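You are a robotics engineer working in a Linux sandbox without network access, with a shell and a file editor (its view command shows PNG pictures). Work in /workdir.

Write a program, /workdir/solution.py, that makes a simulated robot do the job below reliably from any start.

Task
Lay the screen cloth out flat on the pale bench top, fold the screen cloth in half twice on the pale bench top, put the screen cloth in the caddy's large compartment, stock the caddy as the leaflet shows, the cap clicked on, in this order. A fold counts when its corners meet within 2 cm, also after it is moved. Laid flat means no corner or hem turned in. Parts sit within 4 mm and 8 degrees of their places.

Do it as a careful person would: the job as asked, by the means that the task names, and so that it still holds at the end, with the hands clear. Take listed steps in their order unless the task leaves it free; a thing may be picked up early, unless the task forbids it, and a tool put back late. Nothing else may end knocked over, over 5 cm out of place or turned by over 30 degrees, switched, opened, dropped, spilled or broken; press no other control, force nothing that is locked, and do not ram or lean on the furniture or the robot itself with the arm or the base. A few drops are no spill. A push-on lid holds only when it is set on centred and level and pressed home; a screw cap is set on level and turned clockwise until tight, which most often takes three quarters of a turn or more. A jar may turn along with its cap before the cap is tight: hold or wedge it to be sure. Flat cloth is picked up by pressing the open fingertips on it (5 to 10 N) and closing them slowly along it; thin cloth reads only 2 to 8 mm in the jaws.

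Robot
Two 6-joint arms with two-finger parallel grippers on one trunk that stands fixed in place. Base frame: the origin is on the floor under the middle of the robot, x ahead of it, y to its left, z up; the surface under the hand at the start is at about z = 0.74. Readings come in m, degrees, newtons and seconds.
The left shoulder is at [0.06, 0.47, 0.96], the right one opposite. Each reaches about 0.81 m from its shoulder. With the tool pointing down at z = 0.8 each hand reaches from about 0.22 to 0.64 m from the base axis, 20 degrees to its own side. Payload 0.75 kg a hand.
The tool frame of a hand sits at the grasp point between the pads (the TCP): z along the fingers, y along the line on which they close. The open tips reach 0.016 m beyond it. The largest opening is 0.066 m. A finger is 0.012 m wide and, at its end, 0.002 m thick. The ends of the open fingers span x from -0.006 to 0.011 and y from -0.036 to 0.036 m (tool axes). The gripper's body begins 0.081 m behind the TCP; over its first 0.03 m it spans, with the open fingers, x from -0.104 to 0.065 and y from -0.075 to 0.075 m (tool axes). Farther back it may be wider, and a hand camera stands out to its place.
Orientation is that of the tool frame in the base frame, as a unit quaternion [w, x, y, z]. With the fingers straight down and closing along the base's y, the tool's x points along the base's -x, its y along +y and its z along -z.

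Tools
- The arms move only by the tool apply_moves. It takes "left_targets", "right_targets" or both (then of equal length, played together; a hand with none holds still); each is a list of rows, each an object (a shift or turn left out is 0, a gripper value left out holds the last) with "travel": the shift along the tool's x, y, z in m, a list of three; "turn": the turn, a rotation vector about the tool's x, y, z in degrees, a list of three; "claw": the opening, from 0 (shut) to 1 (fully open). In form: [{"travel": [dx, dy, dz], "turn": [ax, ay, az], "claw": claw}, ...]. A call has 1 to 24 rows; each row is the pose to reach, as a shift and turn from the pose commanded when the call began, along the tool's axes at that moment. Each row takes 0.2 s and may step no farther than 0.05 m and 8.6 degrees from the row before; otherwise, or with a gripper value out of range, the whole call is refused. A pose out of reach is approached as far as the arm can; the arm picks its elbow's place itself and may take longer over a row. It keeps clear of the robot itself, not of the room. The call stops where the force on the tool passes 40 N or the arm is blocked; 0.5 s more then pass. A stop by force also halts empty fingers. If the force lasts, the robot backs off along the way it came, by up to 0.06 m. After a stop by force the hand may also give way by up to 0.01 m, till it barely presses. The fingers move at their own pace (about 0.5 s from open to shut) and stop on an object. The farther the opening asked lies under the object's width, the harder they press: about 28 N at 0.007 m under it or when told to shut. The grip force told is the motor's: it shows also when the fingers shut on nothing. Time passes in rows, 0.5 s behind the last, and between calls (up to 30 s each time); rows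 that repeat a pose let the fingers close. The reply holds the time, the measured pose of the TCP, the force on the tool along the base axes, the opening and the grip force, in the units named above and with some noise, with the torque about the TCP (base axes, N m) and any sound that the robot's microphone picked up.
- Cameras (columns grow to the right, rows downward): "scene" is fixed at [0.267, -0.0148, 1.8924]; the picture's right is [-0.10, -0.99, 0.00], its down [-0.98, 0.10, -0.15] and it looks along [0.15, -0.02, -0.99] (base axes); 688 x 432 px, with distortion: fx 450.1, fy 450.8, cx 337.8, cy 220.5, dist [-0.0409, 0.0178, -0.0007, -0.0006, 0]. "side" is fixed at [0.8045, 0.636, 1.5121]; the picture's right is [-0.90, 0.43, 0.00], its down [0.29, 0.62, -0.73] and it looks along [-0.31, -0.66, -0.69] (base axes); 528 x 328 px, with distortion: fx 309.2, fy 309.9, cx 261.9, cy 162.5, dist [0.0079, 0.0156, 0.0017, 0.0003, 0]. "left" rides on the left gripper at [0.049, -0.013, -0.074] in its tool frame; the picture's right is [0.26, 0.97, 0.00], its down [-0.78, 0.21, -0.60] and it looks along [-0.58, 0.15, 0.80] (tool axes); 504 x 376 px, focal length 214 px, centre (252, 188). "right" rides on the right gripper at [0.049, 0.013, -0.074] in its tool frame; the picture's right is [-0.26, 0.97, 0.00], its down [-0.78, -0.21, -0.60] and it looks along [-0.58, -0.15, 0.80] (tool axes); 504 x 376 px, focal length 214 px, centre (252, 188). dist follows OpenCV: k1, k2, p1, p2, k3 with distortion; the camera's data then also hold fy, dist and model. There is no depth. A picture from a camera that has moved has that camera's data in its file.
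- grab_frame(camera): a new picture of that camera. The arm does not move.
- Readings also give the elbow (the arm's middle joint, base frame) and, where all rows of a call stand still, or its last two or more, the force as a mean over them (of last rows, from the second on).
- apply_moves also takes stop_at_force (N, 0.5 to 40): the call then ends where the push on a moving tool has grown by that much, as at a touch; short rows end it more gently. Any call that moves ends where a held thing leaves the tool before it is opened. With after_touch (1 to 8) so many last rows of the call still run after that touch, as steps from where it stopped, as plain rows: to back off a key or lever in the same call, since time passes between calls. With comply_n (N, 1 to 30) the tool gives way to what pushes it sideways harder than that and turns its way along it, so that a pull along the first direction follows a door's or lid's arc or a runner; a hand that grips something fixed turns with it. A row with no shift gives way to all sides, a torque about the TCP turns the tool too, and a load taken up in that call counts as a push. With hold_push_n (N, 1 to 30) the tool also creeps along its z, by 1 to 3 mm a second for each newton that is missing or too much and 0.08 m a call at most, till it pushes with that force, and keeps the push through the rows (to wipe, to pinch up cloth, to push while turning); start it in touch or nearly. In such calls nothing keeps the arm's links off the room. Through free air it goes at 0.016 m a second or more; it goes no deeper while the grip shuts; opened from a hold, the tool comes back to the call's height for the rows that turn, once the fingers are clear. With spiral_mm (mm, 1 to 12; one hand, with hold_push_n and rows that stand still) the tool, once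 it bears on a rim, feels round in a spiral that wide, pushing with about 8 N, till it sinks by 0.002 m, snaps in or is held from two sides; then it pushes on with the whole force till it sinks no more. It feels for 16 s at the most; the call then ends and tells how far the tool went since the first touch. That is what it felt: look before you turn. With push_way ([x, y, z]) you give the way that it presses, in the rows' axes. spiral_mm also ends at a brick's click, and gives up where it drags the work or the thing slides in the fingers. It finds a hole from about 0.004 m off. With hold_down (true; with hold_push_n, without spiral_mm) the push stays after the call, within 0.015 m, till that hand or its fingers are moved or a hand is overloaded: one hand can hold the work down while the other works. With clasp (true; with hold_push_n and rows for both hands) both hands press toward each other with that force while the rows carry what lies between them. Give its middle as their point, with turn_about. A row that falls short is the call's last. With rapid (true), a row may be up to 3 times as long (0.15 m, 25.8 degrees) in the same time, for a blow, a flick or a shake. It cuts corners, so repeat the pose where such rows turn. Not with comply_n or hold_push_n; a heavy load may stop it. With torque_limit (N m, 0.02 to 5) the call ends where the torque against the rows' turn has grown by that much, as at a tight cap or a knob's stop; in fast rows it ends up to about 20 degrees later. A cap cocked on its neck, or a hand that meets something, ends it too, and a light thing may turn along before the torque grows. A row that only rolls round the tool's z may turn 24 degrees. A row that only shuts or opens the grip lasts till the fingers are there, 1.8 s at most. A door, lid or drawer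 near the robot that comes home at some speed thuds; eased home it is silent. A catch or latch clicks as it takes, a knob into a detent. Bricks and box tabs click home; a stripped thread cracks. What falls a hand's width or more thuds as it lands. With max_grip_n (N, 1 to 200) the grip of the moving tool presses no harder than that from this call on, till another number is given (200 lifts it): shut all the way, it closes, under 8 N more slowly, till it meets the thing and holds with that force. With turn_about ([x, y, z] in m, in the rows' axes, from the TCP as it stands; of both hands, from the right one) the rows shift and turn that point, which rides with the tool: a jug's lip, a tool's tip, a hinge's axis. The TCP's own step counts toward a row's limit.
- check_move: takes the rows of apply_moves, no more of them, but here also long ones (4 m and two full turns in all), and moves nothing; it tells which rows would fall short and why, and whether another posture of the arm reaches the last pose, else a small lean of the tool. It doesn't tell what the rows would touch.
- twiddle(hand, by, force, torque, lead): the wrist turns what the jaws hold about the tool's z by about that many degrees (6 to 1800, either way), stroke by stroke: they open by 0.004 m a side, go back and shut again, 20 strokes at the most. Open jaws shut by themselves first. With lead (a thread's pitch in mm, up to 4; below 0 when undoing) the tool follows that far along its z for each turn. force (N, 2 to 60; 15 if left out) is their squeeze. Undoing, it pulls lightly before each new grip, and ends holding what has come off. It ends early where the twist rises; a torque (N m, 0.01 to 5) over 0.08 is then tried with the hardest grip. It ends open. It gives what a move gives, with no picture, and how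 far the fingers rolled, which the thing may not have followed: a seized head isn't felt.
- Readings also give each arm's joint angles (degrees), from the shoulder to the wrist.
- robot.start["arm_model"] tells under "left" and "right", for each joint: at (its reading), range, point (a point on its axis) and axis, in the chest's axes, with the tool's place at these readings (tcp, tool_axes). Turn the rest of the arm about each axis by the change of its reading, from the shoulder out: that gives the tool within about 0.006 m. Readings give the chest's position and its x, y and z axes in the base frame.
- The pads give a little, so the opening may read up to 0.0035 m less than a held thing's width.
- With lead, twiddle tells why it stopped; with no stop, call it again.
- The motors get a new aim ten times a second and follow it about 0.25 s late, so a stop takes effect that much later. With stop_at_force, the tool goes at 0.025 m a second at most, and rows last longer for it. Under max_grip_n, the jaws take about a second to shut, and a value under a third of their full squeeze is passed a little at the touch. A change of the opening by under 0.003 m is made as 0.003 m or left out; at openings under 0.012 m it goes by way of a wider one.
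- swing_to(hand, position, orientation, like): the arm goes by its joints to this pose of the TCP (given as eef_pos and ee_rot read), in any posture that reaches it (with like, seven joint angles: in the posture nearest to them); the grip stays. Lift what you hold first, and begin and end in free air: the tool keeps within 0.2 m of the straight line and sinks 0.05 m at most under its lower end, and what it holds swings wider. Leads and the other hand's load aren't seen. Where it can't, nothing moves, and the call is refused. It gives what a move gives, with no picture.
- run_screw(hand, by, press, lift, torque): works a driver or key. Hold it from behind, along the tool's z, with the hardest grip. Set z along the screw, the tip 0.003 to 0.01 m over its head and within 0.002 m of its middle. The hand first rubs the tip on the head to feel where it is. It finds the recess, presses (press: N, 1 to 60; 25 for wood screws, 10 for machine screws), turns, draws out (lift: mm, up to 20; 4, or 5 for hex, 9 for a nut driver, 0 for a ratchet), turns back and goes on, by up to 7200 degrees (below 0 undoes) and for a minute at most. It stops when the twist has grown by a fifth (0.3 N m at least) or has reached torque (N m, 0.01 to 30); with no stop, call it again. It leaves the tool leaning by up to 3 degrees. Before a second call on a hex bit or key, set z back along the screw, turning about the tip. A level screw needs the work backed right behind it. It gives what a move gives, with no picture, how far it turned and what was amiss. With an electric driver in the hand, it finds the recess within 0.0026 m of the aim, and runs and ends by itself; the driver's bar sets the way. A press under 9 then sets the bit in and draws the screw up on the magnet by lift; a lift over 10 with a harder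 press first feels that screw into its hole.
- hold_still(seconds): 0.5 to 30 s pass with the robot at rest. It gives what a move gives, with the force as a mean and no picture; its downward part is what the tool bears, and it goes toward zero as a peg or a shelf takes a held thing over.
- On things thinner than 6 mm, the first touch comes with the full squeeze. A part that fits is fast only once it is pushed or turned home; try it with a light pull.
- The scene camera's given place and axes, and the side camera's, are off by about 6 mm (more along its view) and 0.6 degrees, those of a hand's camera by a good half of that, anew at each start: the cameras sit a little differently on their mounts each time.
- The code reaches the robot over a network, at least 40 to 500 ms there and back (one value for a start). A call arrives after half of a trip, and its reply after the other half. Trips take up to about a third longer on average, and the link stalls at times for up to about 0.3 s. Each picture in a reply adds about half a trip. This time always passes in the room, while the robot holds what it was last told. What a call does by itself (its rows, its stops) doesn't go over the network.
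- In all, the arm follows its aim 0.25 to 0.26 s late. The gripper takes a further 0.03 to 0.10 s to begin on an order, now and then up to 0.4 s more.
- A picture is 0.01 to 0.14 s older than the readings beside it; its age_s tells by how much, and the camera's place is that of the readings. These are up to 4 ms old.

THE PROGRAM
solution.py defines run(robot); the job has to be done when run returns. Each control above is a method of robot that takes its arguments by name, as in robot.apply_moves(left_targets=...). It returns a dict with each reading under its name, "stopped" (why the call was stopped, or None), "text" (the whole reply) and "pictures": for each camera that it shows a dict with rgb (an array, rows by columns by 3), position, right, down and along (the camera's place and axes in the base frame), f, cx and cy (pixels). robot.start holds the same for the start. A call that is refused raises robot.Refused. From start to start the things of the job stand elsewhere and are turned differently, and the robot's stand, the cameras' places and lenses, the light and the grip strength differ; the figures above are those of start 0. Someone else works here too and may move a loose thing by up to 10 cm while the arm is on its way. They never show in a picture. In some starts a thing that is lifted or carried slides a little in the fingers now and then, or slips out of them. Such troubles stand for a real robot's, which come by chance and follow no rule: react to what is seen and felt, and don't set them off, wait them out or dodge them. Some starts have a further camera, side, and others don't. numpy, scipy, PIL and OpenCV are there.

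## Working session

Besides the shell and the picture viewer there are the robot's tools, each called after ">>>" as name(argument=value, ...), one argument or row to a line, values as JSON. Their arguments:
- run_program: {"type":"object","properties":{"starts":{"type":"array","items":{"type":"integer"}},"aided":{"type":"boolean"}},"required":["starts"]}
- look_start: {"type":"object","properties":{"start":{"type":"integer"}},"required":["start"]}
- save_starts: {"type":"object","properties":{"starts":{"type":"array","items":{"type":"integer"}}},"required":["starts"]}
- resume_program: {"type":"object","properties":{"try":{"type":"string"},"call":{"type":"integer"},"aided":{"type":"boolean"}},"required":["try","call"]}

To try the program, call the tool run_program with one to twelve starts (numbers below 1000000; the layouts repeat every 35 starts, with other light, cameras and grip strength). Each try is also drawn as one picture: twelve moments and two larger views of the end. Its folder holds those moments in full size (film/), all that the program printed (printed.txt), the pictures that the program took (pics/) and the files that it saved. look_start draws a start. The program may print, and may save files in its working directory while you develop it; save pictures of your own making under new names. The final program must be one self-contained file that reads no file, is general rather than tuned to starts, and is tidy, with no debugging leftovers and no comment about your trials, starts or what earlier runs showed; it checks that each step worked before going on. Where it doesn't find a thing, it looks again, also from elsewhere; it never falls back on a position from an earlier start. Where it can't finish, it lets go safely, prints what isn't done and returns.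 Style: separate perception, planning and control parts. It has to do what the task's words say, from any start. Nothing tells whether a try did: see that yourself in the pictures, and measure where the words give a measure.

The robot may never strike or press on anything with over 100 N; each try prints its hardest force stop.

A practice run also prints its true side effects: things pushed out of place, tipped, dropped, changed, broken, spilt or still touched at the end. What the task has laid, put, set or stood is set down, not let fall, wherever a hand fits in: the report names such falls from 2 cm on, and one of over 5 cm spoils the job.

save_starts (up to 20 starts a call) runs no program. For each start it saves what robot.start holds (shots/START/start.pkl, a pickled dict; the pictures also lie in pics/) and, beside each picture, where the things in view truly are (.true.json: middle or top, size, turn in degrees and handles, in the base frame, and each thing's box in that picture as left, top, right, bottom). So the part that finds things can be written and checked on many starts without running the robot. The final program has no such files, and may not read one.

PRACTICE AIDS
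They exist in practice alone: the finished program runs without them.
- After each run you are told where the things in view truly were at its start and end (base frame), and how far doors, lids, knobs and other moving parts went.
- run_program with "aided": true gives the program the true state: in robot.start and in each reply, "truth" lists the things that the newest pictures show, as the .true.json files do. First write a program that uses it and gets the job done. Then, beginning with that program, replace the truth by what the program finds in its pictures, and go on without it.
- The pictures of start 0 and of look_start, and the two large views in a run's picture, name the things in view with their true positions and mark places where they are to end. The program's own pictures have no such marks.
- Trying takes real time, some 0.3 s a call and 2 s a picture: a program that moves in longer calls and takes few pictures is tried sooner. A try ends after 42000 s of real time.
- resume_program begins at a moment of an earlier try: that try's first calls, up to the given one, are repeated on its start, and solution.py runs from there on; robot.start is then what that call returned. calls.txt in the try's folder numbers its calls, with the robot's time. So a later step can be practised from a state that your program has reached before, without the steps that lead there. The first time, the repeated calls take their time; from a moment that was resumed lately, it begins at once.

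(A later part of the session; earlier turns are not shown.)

View /workdir/view/a.png

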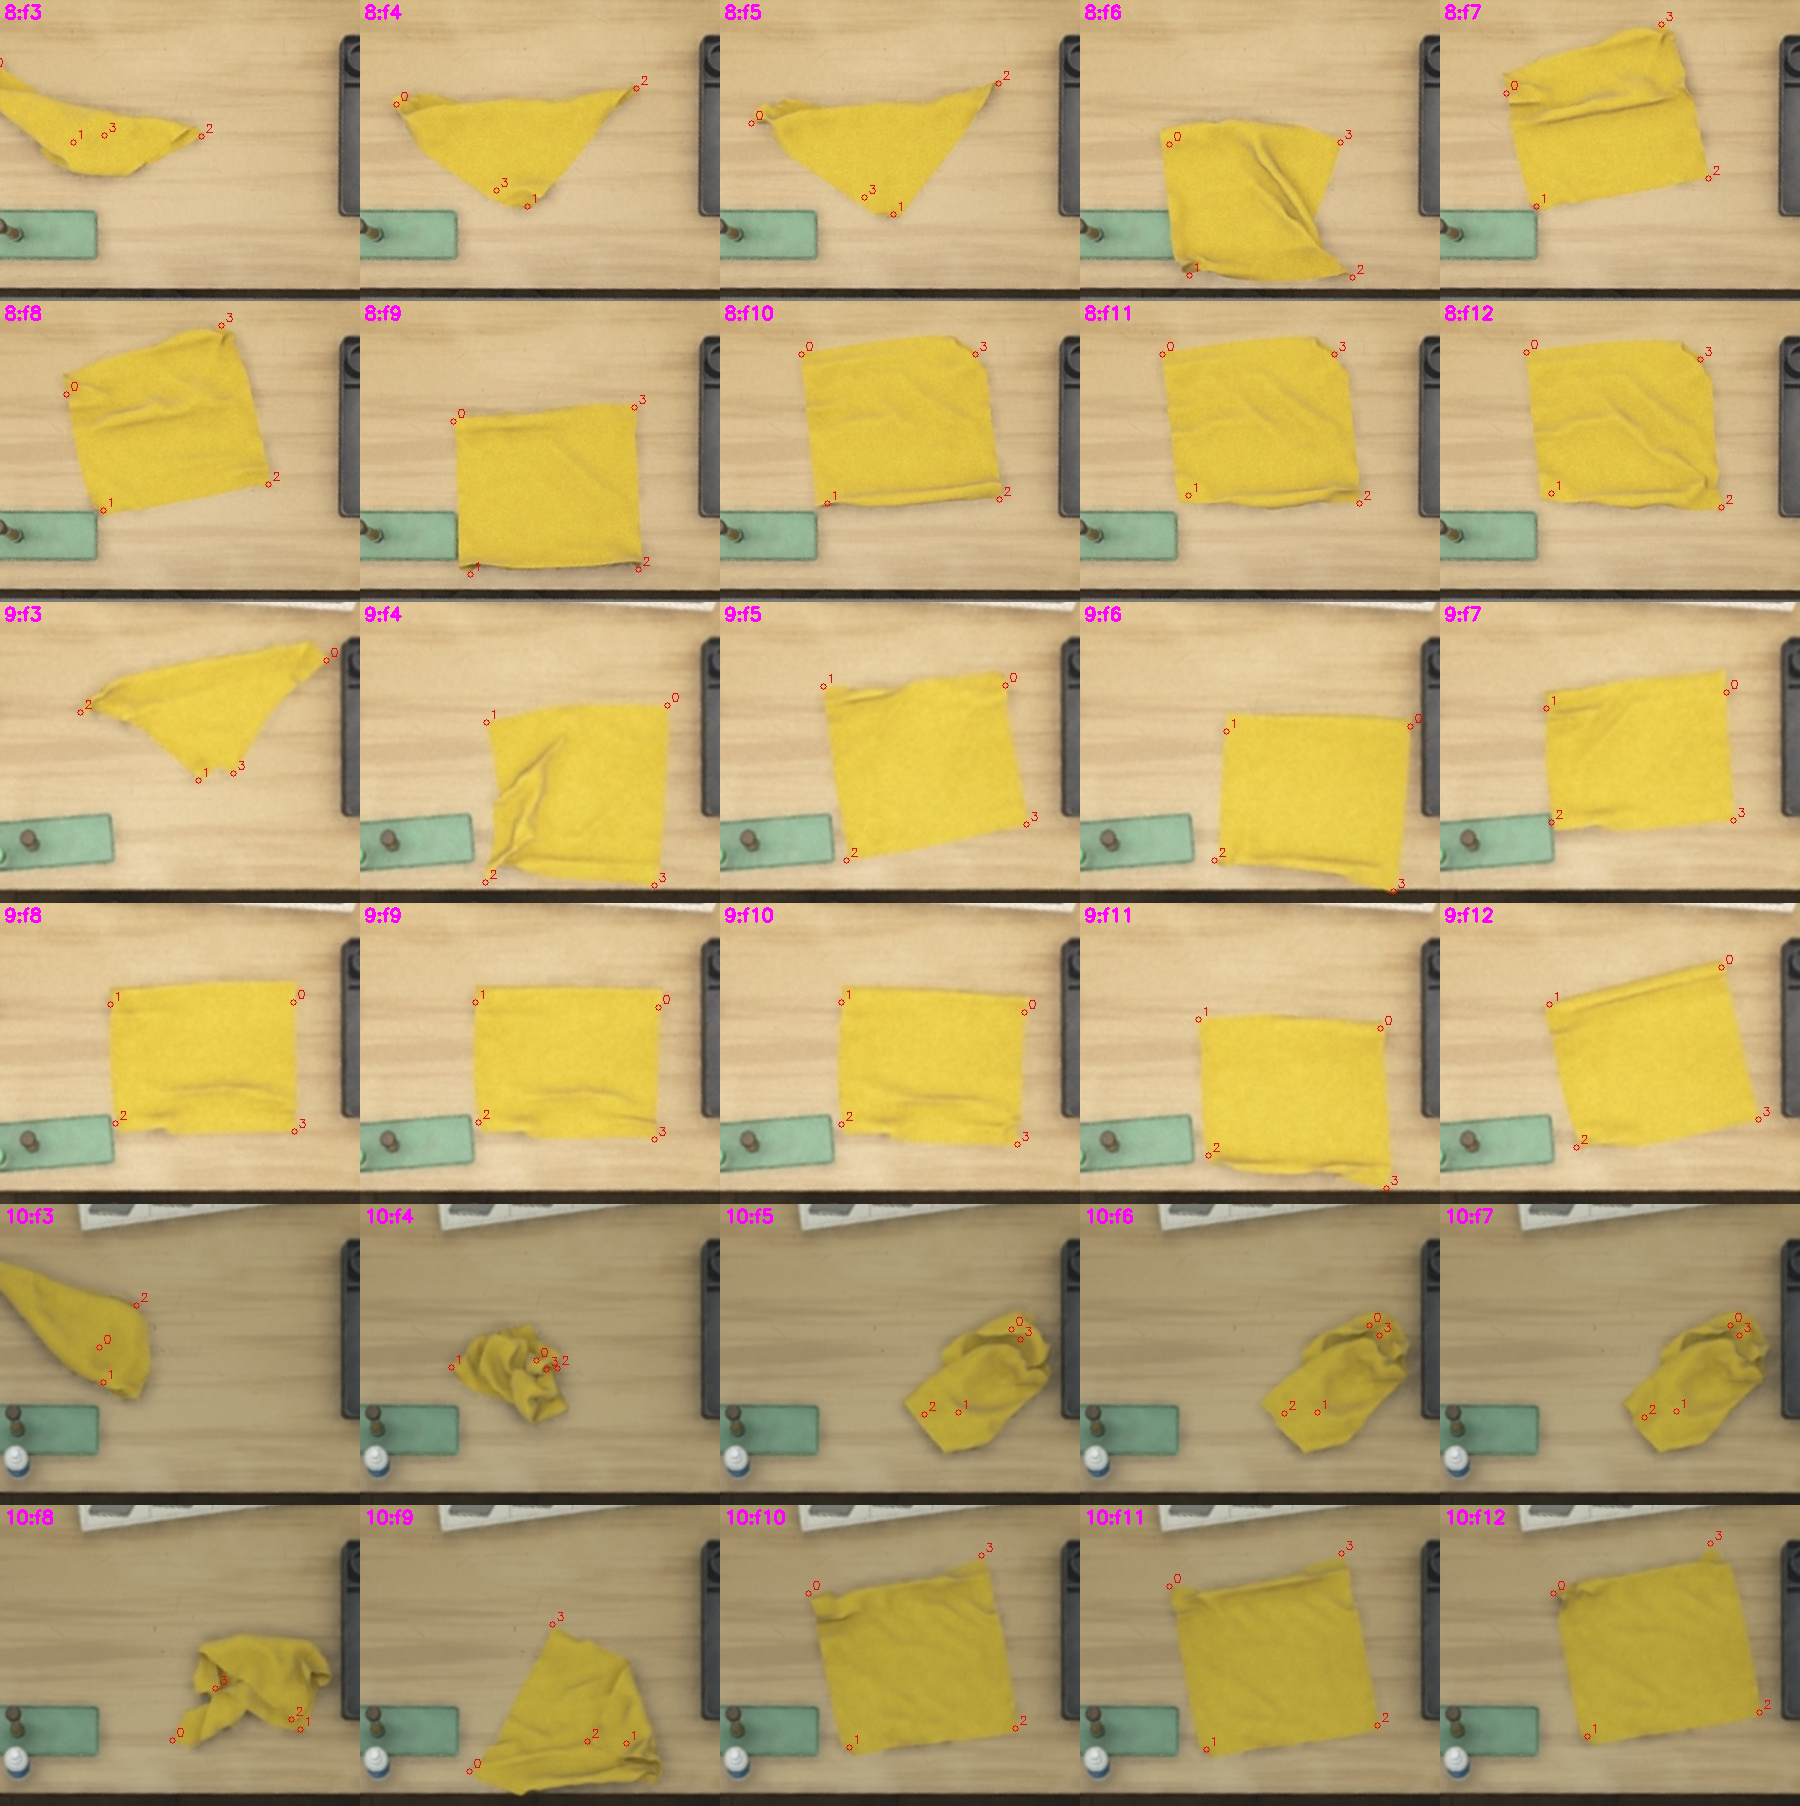

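```bash
cd /workdir/dev; cat > a20.py <<'EOF'
import sys,re,glob,numpy as np
rows=[]
for run in sys.argv[1].split():
  for d in sorted(glob.glob('/workdir/runs/%s_start*'%run)):
    for l in open(d+'/log.txt'):
        if 'pinched' in l:
            g=eval(re.sub(r'np.float64','',l.split('pinched')[1]))
            for s,(p,yaw,tilt,w,e,F) in g.items():
                sh=np.array([60,470 if s=='left' else -470]); r=np.array(p)-sh; R=np.linalg.norm(r); u=r/R; az=np.degrees(np.arctan2(r[1],r[0]))
                rows.append((int(run),int(d.split('start')[1]),s=='left',R,abs((yaw-az+90)%180-90),tilt,w*1000,np.dot(e[:2],u),e[2],F,len(g)))
A=np.array(rows); np.set_printoptions(precision=1,suppress=True,linewidth=200)
for run in np.unique(A[:,0]):
    B=A[A[:,0]==run]; print('run',run,'n',len(B),'empty',(B[:,6]<0.9).mean())
    for lo,hi in ((0,400),(400,500),(500,570),(570,630),(630,800)):
        for a,b in ((0,30),(30,91)):
            C=B[(B[:,3]>=lo)&(B[:,3]<hi)&(B[:,4]>=a)&(B[:,4]<b)]
            if len(C): print('  R',lo,'off radial',a,'n',len(C),'empty %.2f'%(C[:,6]<0.9).mean(),'rad err %.1f sd %.1f'%(C[:,7].mean(),C[:,7].std()),'F %.1f'%C[:,9].mean(),'z %.1f'%C[:,8].mean())
print(A[(A[:,0]==A[-1,0])&(A[:,6]<0.9)][:,1:])
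EOF
python3 a20.py '037 041'
```

```text
Traceback (most recent call last):
  File "/workdir/dev/a20.py", line 5, in <module>
    for l in open(d+'/log.txt'):
             ~~~~^^^^^^^^^^^^^^
FileNotFoundError: [Errno 2] No such file or directory: '/workdir/runs/037_start1/log.txt'
```

```bash
cd /workdir/dev; sed -i "s#glob.glob('/workdir/runs/%s_start\*'%run)):#glob.glob('/workdir/runs/%s_start*/log.txt'%run)):\n    d=d[:-8]#" a20.py; python3 a20.py '037 041'
```

```text
run 37.0 n 151 empty 0.0728476821192053
  R 0 off radial 0 n 3 empty 0.00 rad err 0.2 sd 1.0 F 18.7 z 0.5
  R 0 off radial 30 n 4 empty 0.00 rad err 1.2 sd 0.7 F 17.2 z 0.3
  R 400 off radial 0 n 3 empty 0.00 rad err 2.4 sd 0.9 F 12.7 z 1.0
  R 400 off radial 30 n 26 empty 0.04 rad err 1.9 sd 1.3 F 10.5 z 0.6
  R 500 off radial 0 n 11 empty 0.00 rad err 2.7 sd 1.7 F 8.5 z 0.8
  R 500 off radial 30 n 37 empty 0.05 rad err 2.3 sd 1.1 F 9.1 z 0.9
  R 570 off radial 0 n 11 empty 0.00 rad err 3.8 sd 1.4 F 7.8 z 0.8
  R 570 off radial 30 n 38 empty 0.08 rad err 4.0 sd 1.5 F 7.3 z 1.4
  R 630 off radial 0 n 11 empty 0.09 rad err 4.4 sd 0.7 F 3.9 z 1.5
  R 630 off radial 30 n 7 empty 0.57 rad err 4.1 sd 1.1 F 3.1 z 1.0
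run 41.0 n 167 empty 0.16167664670658682
  R 0 off radial 30 n 22 empty 0.00 rad err -0.7 sd 1.1 F 11.9 z -0.3
  R 400 off radial 0 n 4 empty 0.25 rad err 2.9 sd 1.2 F 11.0 z 1.9
  R 400 off radial 30 n 21 empty 0.05 rad err 0.7 sd 1.5 F 11.8 z 0.4
  R 500 off radial 0 n 18 empty 0.06 rad err 1.4 sd 0.7 F 7.9 z 0.9
  R 500 off radial 30 n 40 empty 0.30 rad err 0.7 sd 1.3 F 8.5 z 1.1
  R 570 off radial 0 n 15 empty 0.20 rad err 0.8 sd 1.4 F 0.6 z 2.7
  R 570 off radial 30 n 21 empty 0.14 rad err 1.1 sd 1.7 F 2.3 z 2.4
  R 630 off radial 0 n 16 empty 0.38 rad err 1.7 sd 1.5 F 3.4 z 1.8
  R 630 off radial 30 n 10 empty 0.00 rad err 1.9 sd 2.1 F 5.3 z 2.0
[[  1.    1.  504.8  61.4  12.    0.    1.6   1.   12.    1. ]
 [  1.    1.  548.8  37.2   0.    0.    0.8   1.   11.    1. ]
 [  1.    1.  550.4  37.    0.    0.    0.3   1.1   7.    1. ]
 [  1.    1.  552.9  35.    0.    0.    1.4   0.8  10.    1. ]
 [  1.    1.  562.   33.7   0.    0.    0.2   0.6   6.    1. ]
 [  1.    1.  564.9  34.6   0.    0.4   0.7   1.1   2.    1. ]
 [  1.    1.  565.2  33.4   0.    0.    0.    1.    1.    1. ]
 [  1.    1.  565.7  32.5   0.    0.   -0.6   1.1   1.    1. ]
 [ 10.    0.  589.7   5.4   2.    0.    0.2   5.8   1.    2. ]
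 [ 10.    0.  593.7   6.8   2.    0.    2.1   5.9   0.    2. ]
 [ 10.    1.  655.5   7.8  20.    0.7   1.4   1.2   3.    2. ]
 [ 10.    0.  476.6  76.9   0.    0.    0.4   0.3  13.    2. ]
 [ 11.    0.  647.1  10.2  18.    0.   -0.    1.8   0.    2. ]
 [ 11.    0.  640.3   9.   16.    0.    0.6   2.5   1.    2. ]
 [ 11.    0.  643.8   5.3  16.    0.    1.2   1.8   3.    2. ]
 [ 13.    1.  594.2  16.3   2.    0.   -1.3   1.6   0.    2. ]
 [ 13.    1.  634.4  10.7  14.    0.    0.7   1.2   1.    2. ]
 [  8.    1.  604.1  58.5  20.    0.    3.    4.4  11.    1. ]
 [  8.    1.  601.1  65.8  20.    0.    3.5   5.4   7.    1. ]
 [  8.    1.  643.7  21.4  18.    0.   -0.    2.5   0.    2. ]
 [  8.    1.  564.8  22.    0.    0.    1.    0.5   3.    2. ]
 [  8.    1.  562.1  30.    0.    0.    1.    1.8   4.    2. ]
 [  8.    1.  570.5  32.6   0.    0.    1.2   2.1   1.    2. ]
 [  9.    1.  444.4   0.2   0.    0.    4.2   2.5   8.    1. ]
 [  9.    1.  551.2  47.    0.    0.    0.1   0.3   6.    2. ]
 [  9.    1.  554.4  49.4   0.    0.   -0.4   0.6   6.    2. ]
 [  9.    1.  559.8  50.8   0.    0.   -1.3   0.5   6.    2. ]]
```

```bash
cd /workdir/dev; grep CHECK ../runs/041_start14/log.txt; grep "f5 corners" ../runs/041_start14/log.txt; cat > e31.py <<'EOF'
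def hold_pinch(rig,grips,force=6,rows=8):
    over = {side: reaching(rig.arms[side].errors, at_height(grip.place, SAFE_Z), grip.yaw, grip.tilt) for side, grip in grips.items()}
    rig.travel(over, openings={side: grip.opening for side, grip in grips.items()})
    rig.glide({side: grip.above(0.002) for side, grip in grips.items()}, 0.15, max_grip_n=200)
    r=rig.play({s:[rig.arms[s].goal]*(rows+8) for s in grips},{s:np.r_[[g.opening]*5,np.linspace(g.opening,0,rows+1)] for s,g in grips.items()},hold_push_n=force)
    log(r['text'][-700:])
    log('pinched', {side: (mm(grip.place), round(grip.yaw), grip.tilt, rig.arms[side].width, mm(rig.arms[side].pose.tip - grip.above(0).tip), round(float(rig.arms[side].force[2]))) for side, grip in grips.items()})
def both(rig,tag):
    for s in SIDES: shot(rig.look(s),tag+'_'+s[0])
def run(robot):
    rig=begin(robot,'041_start14/flat5.pkl'); scene=survey_scene=rig.look('scene',2); bench=Bench(scene)
    for k,(op,inset) in enumerate(((0.035,0.022),(0.055,0.036),(0.05,0.012))):
        scene=survey(rig,bench); csnap(scene,bench,'f%d'%k)
        F=bench.cloth.full_corners(); near=sorted(F,key=lambda p:p[0])[:2]; L,R=sorted(near,key=lambda p:-p[1]); al=unit(R-L); inw=np.array([-al[1],al[0]])
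        spots=[Spot(L+0.016*al+inset*inw,heading(al),5,op),Spot(R-0.016*al+inset*inw,heading(al),5,op)]
        grips=next(pinch_pairs(rig.errors,spots,bench.solids()))
        hold_pinch(rig,grips); both(rig,'%da'%k)
        rig.play({s:[rig.arms[s].goal]*2}if False else {s:[rig.arms[s].goal.shifted(UP*0.01*i) for i in (1,2,3,4)] for s in SIDES})
        log('after lift',{s:mm(rig.arms[s].pose.tip-rig.arms[s].goal.tip) for s in SIDES})
        for s in SIDES: rig.resume(s)
        rig.glide({s:grips[s].above(0.08).shifted(np.r_[0.06*inw,0]) for s in SIDES}); both(rig,'%db'%k)
        rig.glide({s:grips[s].above(0.025).shifted(np.r_[0.02*inw,0]) for s in SIDES})
        rig.glide({s:grips[s].above(0.0) for s in SIDES},speed=0.06); both(rig,'%dc'%k)
        rig.grip({s:op/2 for s in SIDES},rows=4); both(rig,'%dd'%k)
        rig.grip({s:op+0.005 for s in SIDES},rows=4)
        rig.glide({s:grips[s].above(0.03) for s in SIDES}); both(rig,'%de'%k)
    csnap(survey(rig,bench),bench,'f9')
EOF
python3 build.py dbg.py e31.py
```

```text
[44 t94] CHECKPOINT ready real 122
[207 t448] CHECKPOINT flat5 real 803
[206 t445] f5 corners [[539, -263, 743], [515, 31, 747], [240, 9, 758], [247, -276, 746]] gaps [295, 404, 292, 276, 408, 285] open 0.98 top 0.758 
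```

>>> resume_program(
  try="041_start14",
  call=207,
  aided=true,
)

```text
start 14: the program crashed; ended at 540 s after 60 calls; force stops 0; side effects: none; picture: runs/042_start14/film.png
truly, at the start (base frame, m): screen cloth middle [0.519, 0.09, 0.757], its own corners [[0.632, 0.109, 0.747], [0.574, 0.131, 0.741], [0.459, 0.154, 0.741], [0.518, -0.058, 0.755]], 33% lying open; pale bench top top [0.645, -0.14, 0.74], turned 90.0 degrees; caddy's large compartment top [0.464, -0.435, 0.744], turned -90.0 degrees; screen cleaner middle [0.312, 0.353, 0.799], turned -164.0 degrees; dusting brush middle [0.318, 0.165, 0.8], turned -92.0 degrees; swab tube middle [0.295, 0.08, 0.789], turned -117.0 degrees; air bulb middle [0.409, 0.055, 0.801], turned 52.0 degrees; pump cap middle [0.501, 0.192, 0.755], turned 163.0 degrees; supplies tray middle [0.317, 0.16, 0.749], turned -92.0 degrees; cleaning caddy middle [0.5, -0.435, 0.758], turned -90.0 degrees
truly, at the end (base frame, m): screen cloth middle [0.356, -0.131, 0.744], its own corners [[0.501, -0.268, 0.742], [0.474, 0.025, 0.748], [0.263, 0.003, 0.745], [0.233, -0.276, 0.74]], 81% lying open; pale bench top top [0.645, -0.14, 0.74], turned 90.0 degrees; caddy's large compartment top [0.464, -0.435, 0.744], turned -90.0 degrees; screen cleaner middle [0.312, 0.353, 0.799], turned -164.0 degrees; dusting brush middle [0.318, 0.165, 0.8], turned -92.0 degrees; swab tube middle [0.419, 0.397, 0.785], turned -71.0 degrees; air bulb middle [0.44, 0.276, 0.801], turned 38.0 degrees; pump cap middle [0.501, 0.416, 0.755], turned -165.0 degrees; supplies tray middle [0.317, 0.16, 0.749], turned -92.0 degrees
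Traceback (most recent call last):
  File "solution.py", line 2657, in run
    grips=next(pinch_pairs(rig.errors,spots,bench.solids()))
StopIteration
```

```bash
cd /workdir/dev; grep -vE "^(left|right|chest|t:)" ../runs/042_start14/log.txt | cut -c1-420 | head -40; python3 show.py 042_start14 's*_0?_l.jpg,s*_1?_l.jpg' 5 380; cp ../view/a.png ../view/b.png; python3 show.py 042_start14 's*_0?_r.jpg,s*_1?_r.jpg' 5 380; python3 -c "
from PIL import Image
a=Image.open('/workdir/view/b.png');b=Image.open('/workdir/view/a.png');c=Image.new('RGB',(a.width,a.height*2));c.paste(a,(0,0));c.paste(b,(0,a.height));c.save('/workdir/view/a.png')"
```

```text
[211 t448] f0 corners [[539, -263, 743], [515, 31, 747], [240, 9, 758], [247, -276, 746]] gaps [295, 404, 292, 276, 408, 285] open 0.98 top 0.758 
[211 t448] f0 area 0.991 sides [273.5, 289.1, 292.0, 292.8] bulge [4.3, 11.0, 4.5, 5.6] ang [107.0, 107.0, 106.0, 100.0]
[215 t465] NOTE apply_moves stopped in row 9 (left hand): the held thing left the tool; the commanded pose is now the measured one STOPPED stopped in row 9 (left hand): the held thing left the tool; the commanded pose is now the measured one {}
[215 t468] ]
stopped in row 9 (left hand): the held thing left the tool; the commanded pose is now the measured one
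[215 t468] pinched {'left': ([254.7, -3.3], -89, 0.0, 0.0217, [-1.6, -4.8, 0.5], 9), 'right': ([258.1, -255.3], -89, 0.0, 0.0213, [1.0, -1.6, -0.8], 9)}
[218 t470] after lift {'left': [3.6, -8.8, 14.9], 'right': [2.2, 1.5, 4.1]}
[240 t501] f1 corners [[530, -259, 743], [499, 35, 748], [225, 9, 728], [240, -282, 740]] gaps [296, 406, 291, 276, 409, 292] open 0.98 top 0.748 
[240 t501] f1 area 0.985 sides [275.8, 291.7, 289.5, 290.9] bulge [5.8, 8.3, 1.9, 4.6] ang [110.0, 115.0, 100.0, 104.0]
[243 t519] .4
[243 t519] pinched {'left': ([261.6, -2.6], -88, 0.0, 0.0088, [-6.6, -4.0, 1.4], 9), 'right': ([268.4, -262.8], 92, 0.0, 0.0028, [-0.9, -0.9, -0.6], 9)}
[246 t521] after lift {'left': [-0.5, -0.5, 1.0], 'right': [-0.6, 0.0, -2.7]}
[267 t540] f2 corners [[501, -268, 742], [474, 25, 748], [263, 3, 745], [233, -276, 740]] gaps [294, 361, 268, 212, 386, 281] open 0.81 top 0.77 
[267 t540] f2 area 0.801 sides [209.5, 281.8, 264.3, 291.5] bulge [6.8, 18.2, 8.4, 4.8] ang [104.0, 118.0, 94.0, 103.0]
```

View /workdir/view/a.png

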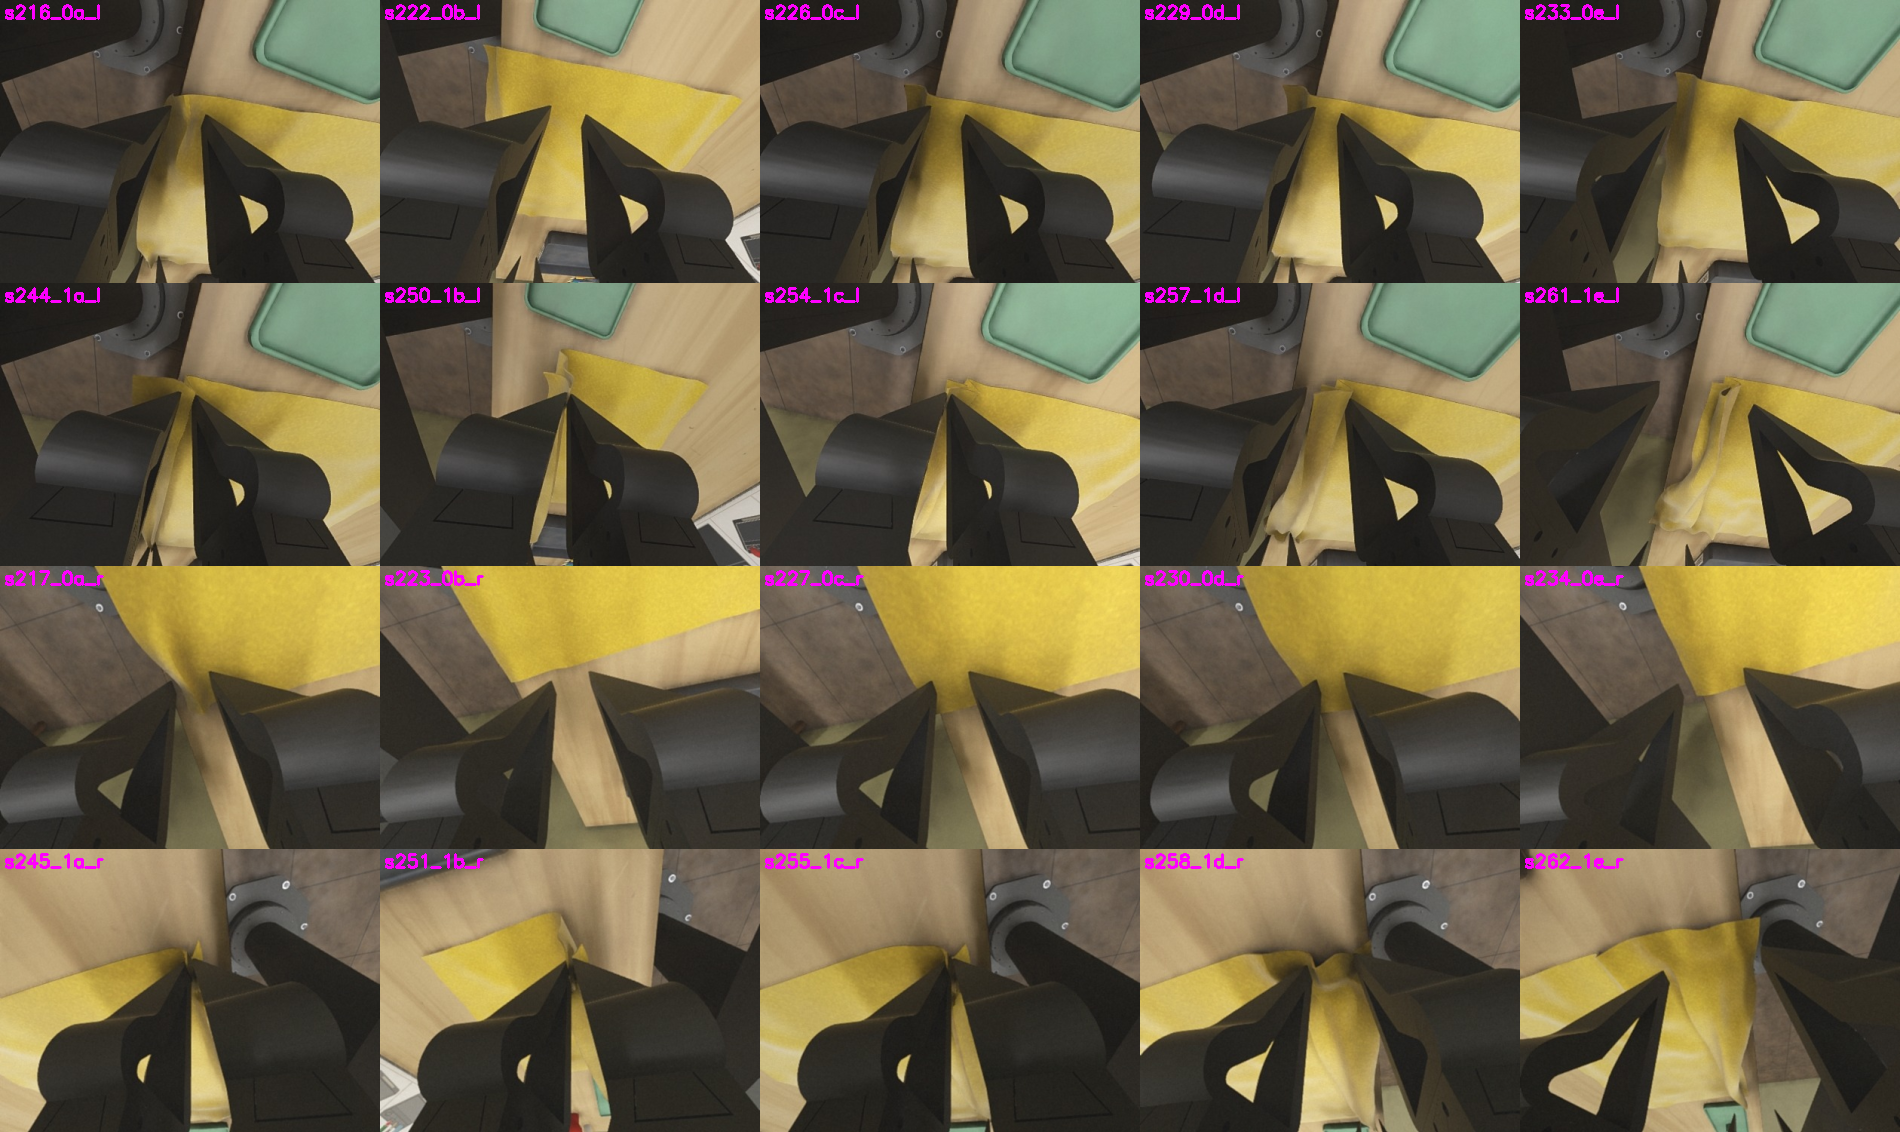

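```bash
cd /workdir/dev; cat > a21.py <<'EOF'
from lib import *
import pickle,glob,sys,re,util
from kd import *
ims=[];labs=[]
for s in sys.argv[2].split():
    d='/workdir/runs/%s_start%s/'%(sys.argv[1],s); last=None
    for l in open(d+'log.txt'):
        if m:=re.match(r'\[(\d+) .*\] (f\d+) corners',l): last=(int(m[1]),m[2])
        if 'pinched' in l:
            g=eval(re.sub(r'np.float64','',l.split('pinched')[1]))
            for side,(p,yaw,tilt,w,e,F) in g.items():
                if w<0.0009 and F>=int(sys.argv[3]):
                    D=pickle.load(open(d+'c%03d_%s.pkl'%last,'rb')); v=unpack(D['view']); p=np.array(p)/1000
                    G=Grid(p-0.09,p+0.09,0.0006); im=np.clip(cv2.remap(v.rgb.astype(np.float32),G.pixels(v),None,cv2.INTER_CUBIC),0,255).astype(np.uint8)
                    for k in (-1,1):
                        c=p+np.array(e[:2])/1000+k*0.0185*direction(yaw+90)
                        cv2.line(im,tuple(int(x) for x in G.index(c-0.005*direction(yaw))[::-1]),tuple(int(x) for x in G.index(c+0.005*direction(yaw))[::-1]),(255,0,0),2)
                    ims.append(im); labs.append('%s:%s F%d t%d'%(s,last[1],F,tilt))
util.sheet(ims,6,'a',labs)
EOF
grep -n "^def " kd.py; python3 a21.py 041 '1 8 9 10' 5; cat /tmp/new.txt;  python3 - <<'EOF'
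import pickle,numpy as np
B=pickle.load(open('/tmp/lib.pkl','rb'))
for k in ('caddy','swab tube'):
    D=B; sc=[D[s][k][1] for s in D if D[s][k]]
    print(k,'missing',[s for s in D if not D[s][k]],'off',[(s,D[s][k][0]) for s in D if D[s][k] and not 0<=D[s][k][0]<30],'score min %.2f med %.2f'%(min(sc),np.median(sc)))
EOF
```

```text
4:def unpack(d):
7:def kept(pat):
12:def im8(v): return np.ascontiguousarray(np.clip(v.rgb,0,255).astype(np.uint8))
13:def dots(im,px,c=(255,0,255),k=1):
18 FAIL the caddy and the tray are not both in view
538 FAIL the caddy and the tray are not both in view
caddy missing [] off [(7, 83), (11, 34), (21, 152), (518, 114)] score min 0.37 med 0.79
swab tube missing [0, 1, 16, 17, 20, 21, 26, 27, 504, 507, 512, 516, 517, 518, 521, 525, 526] off [] score min 0.21 med 0.39
```

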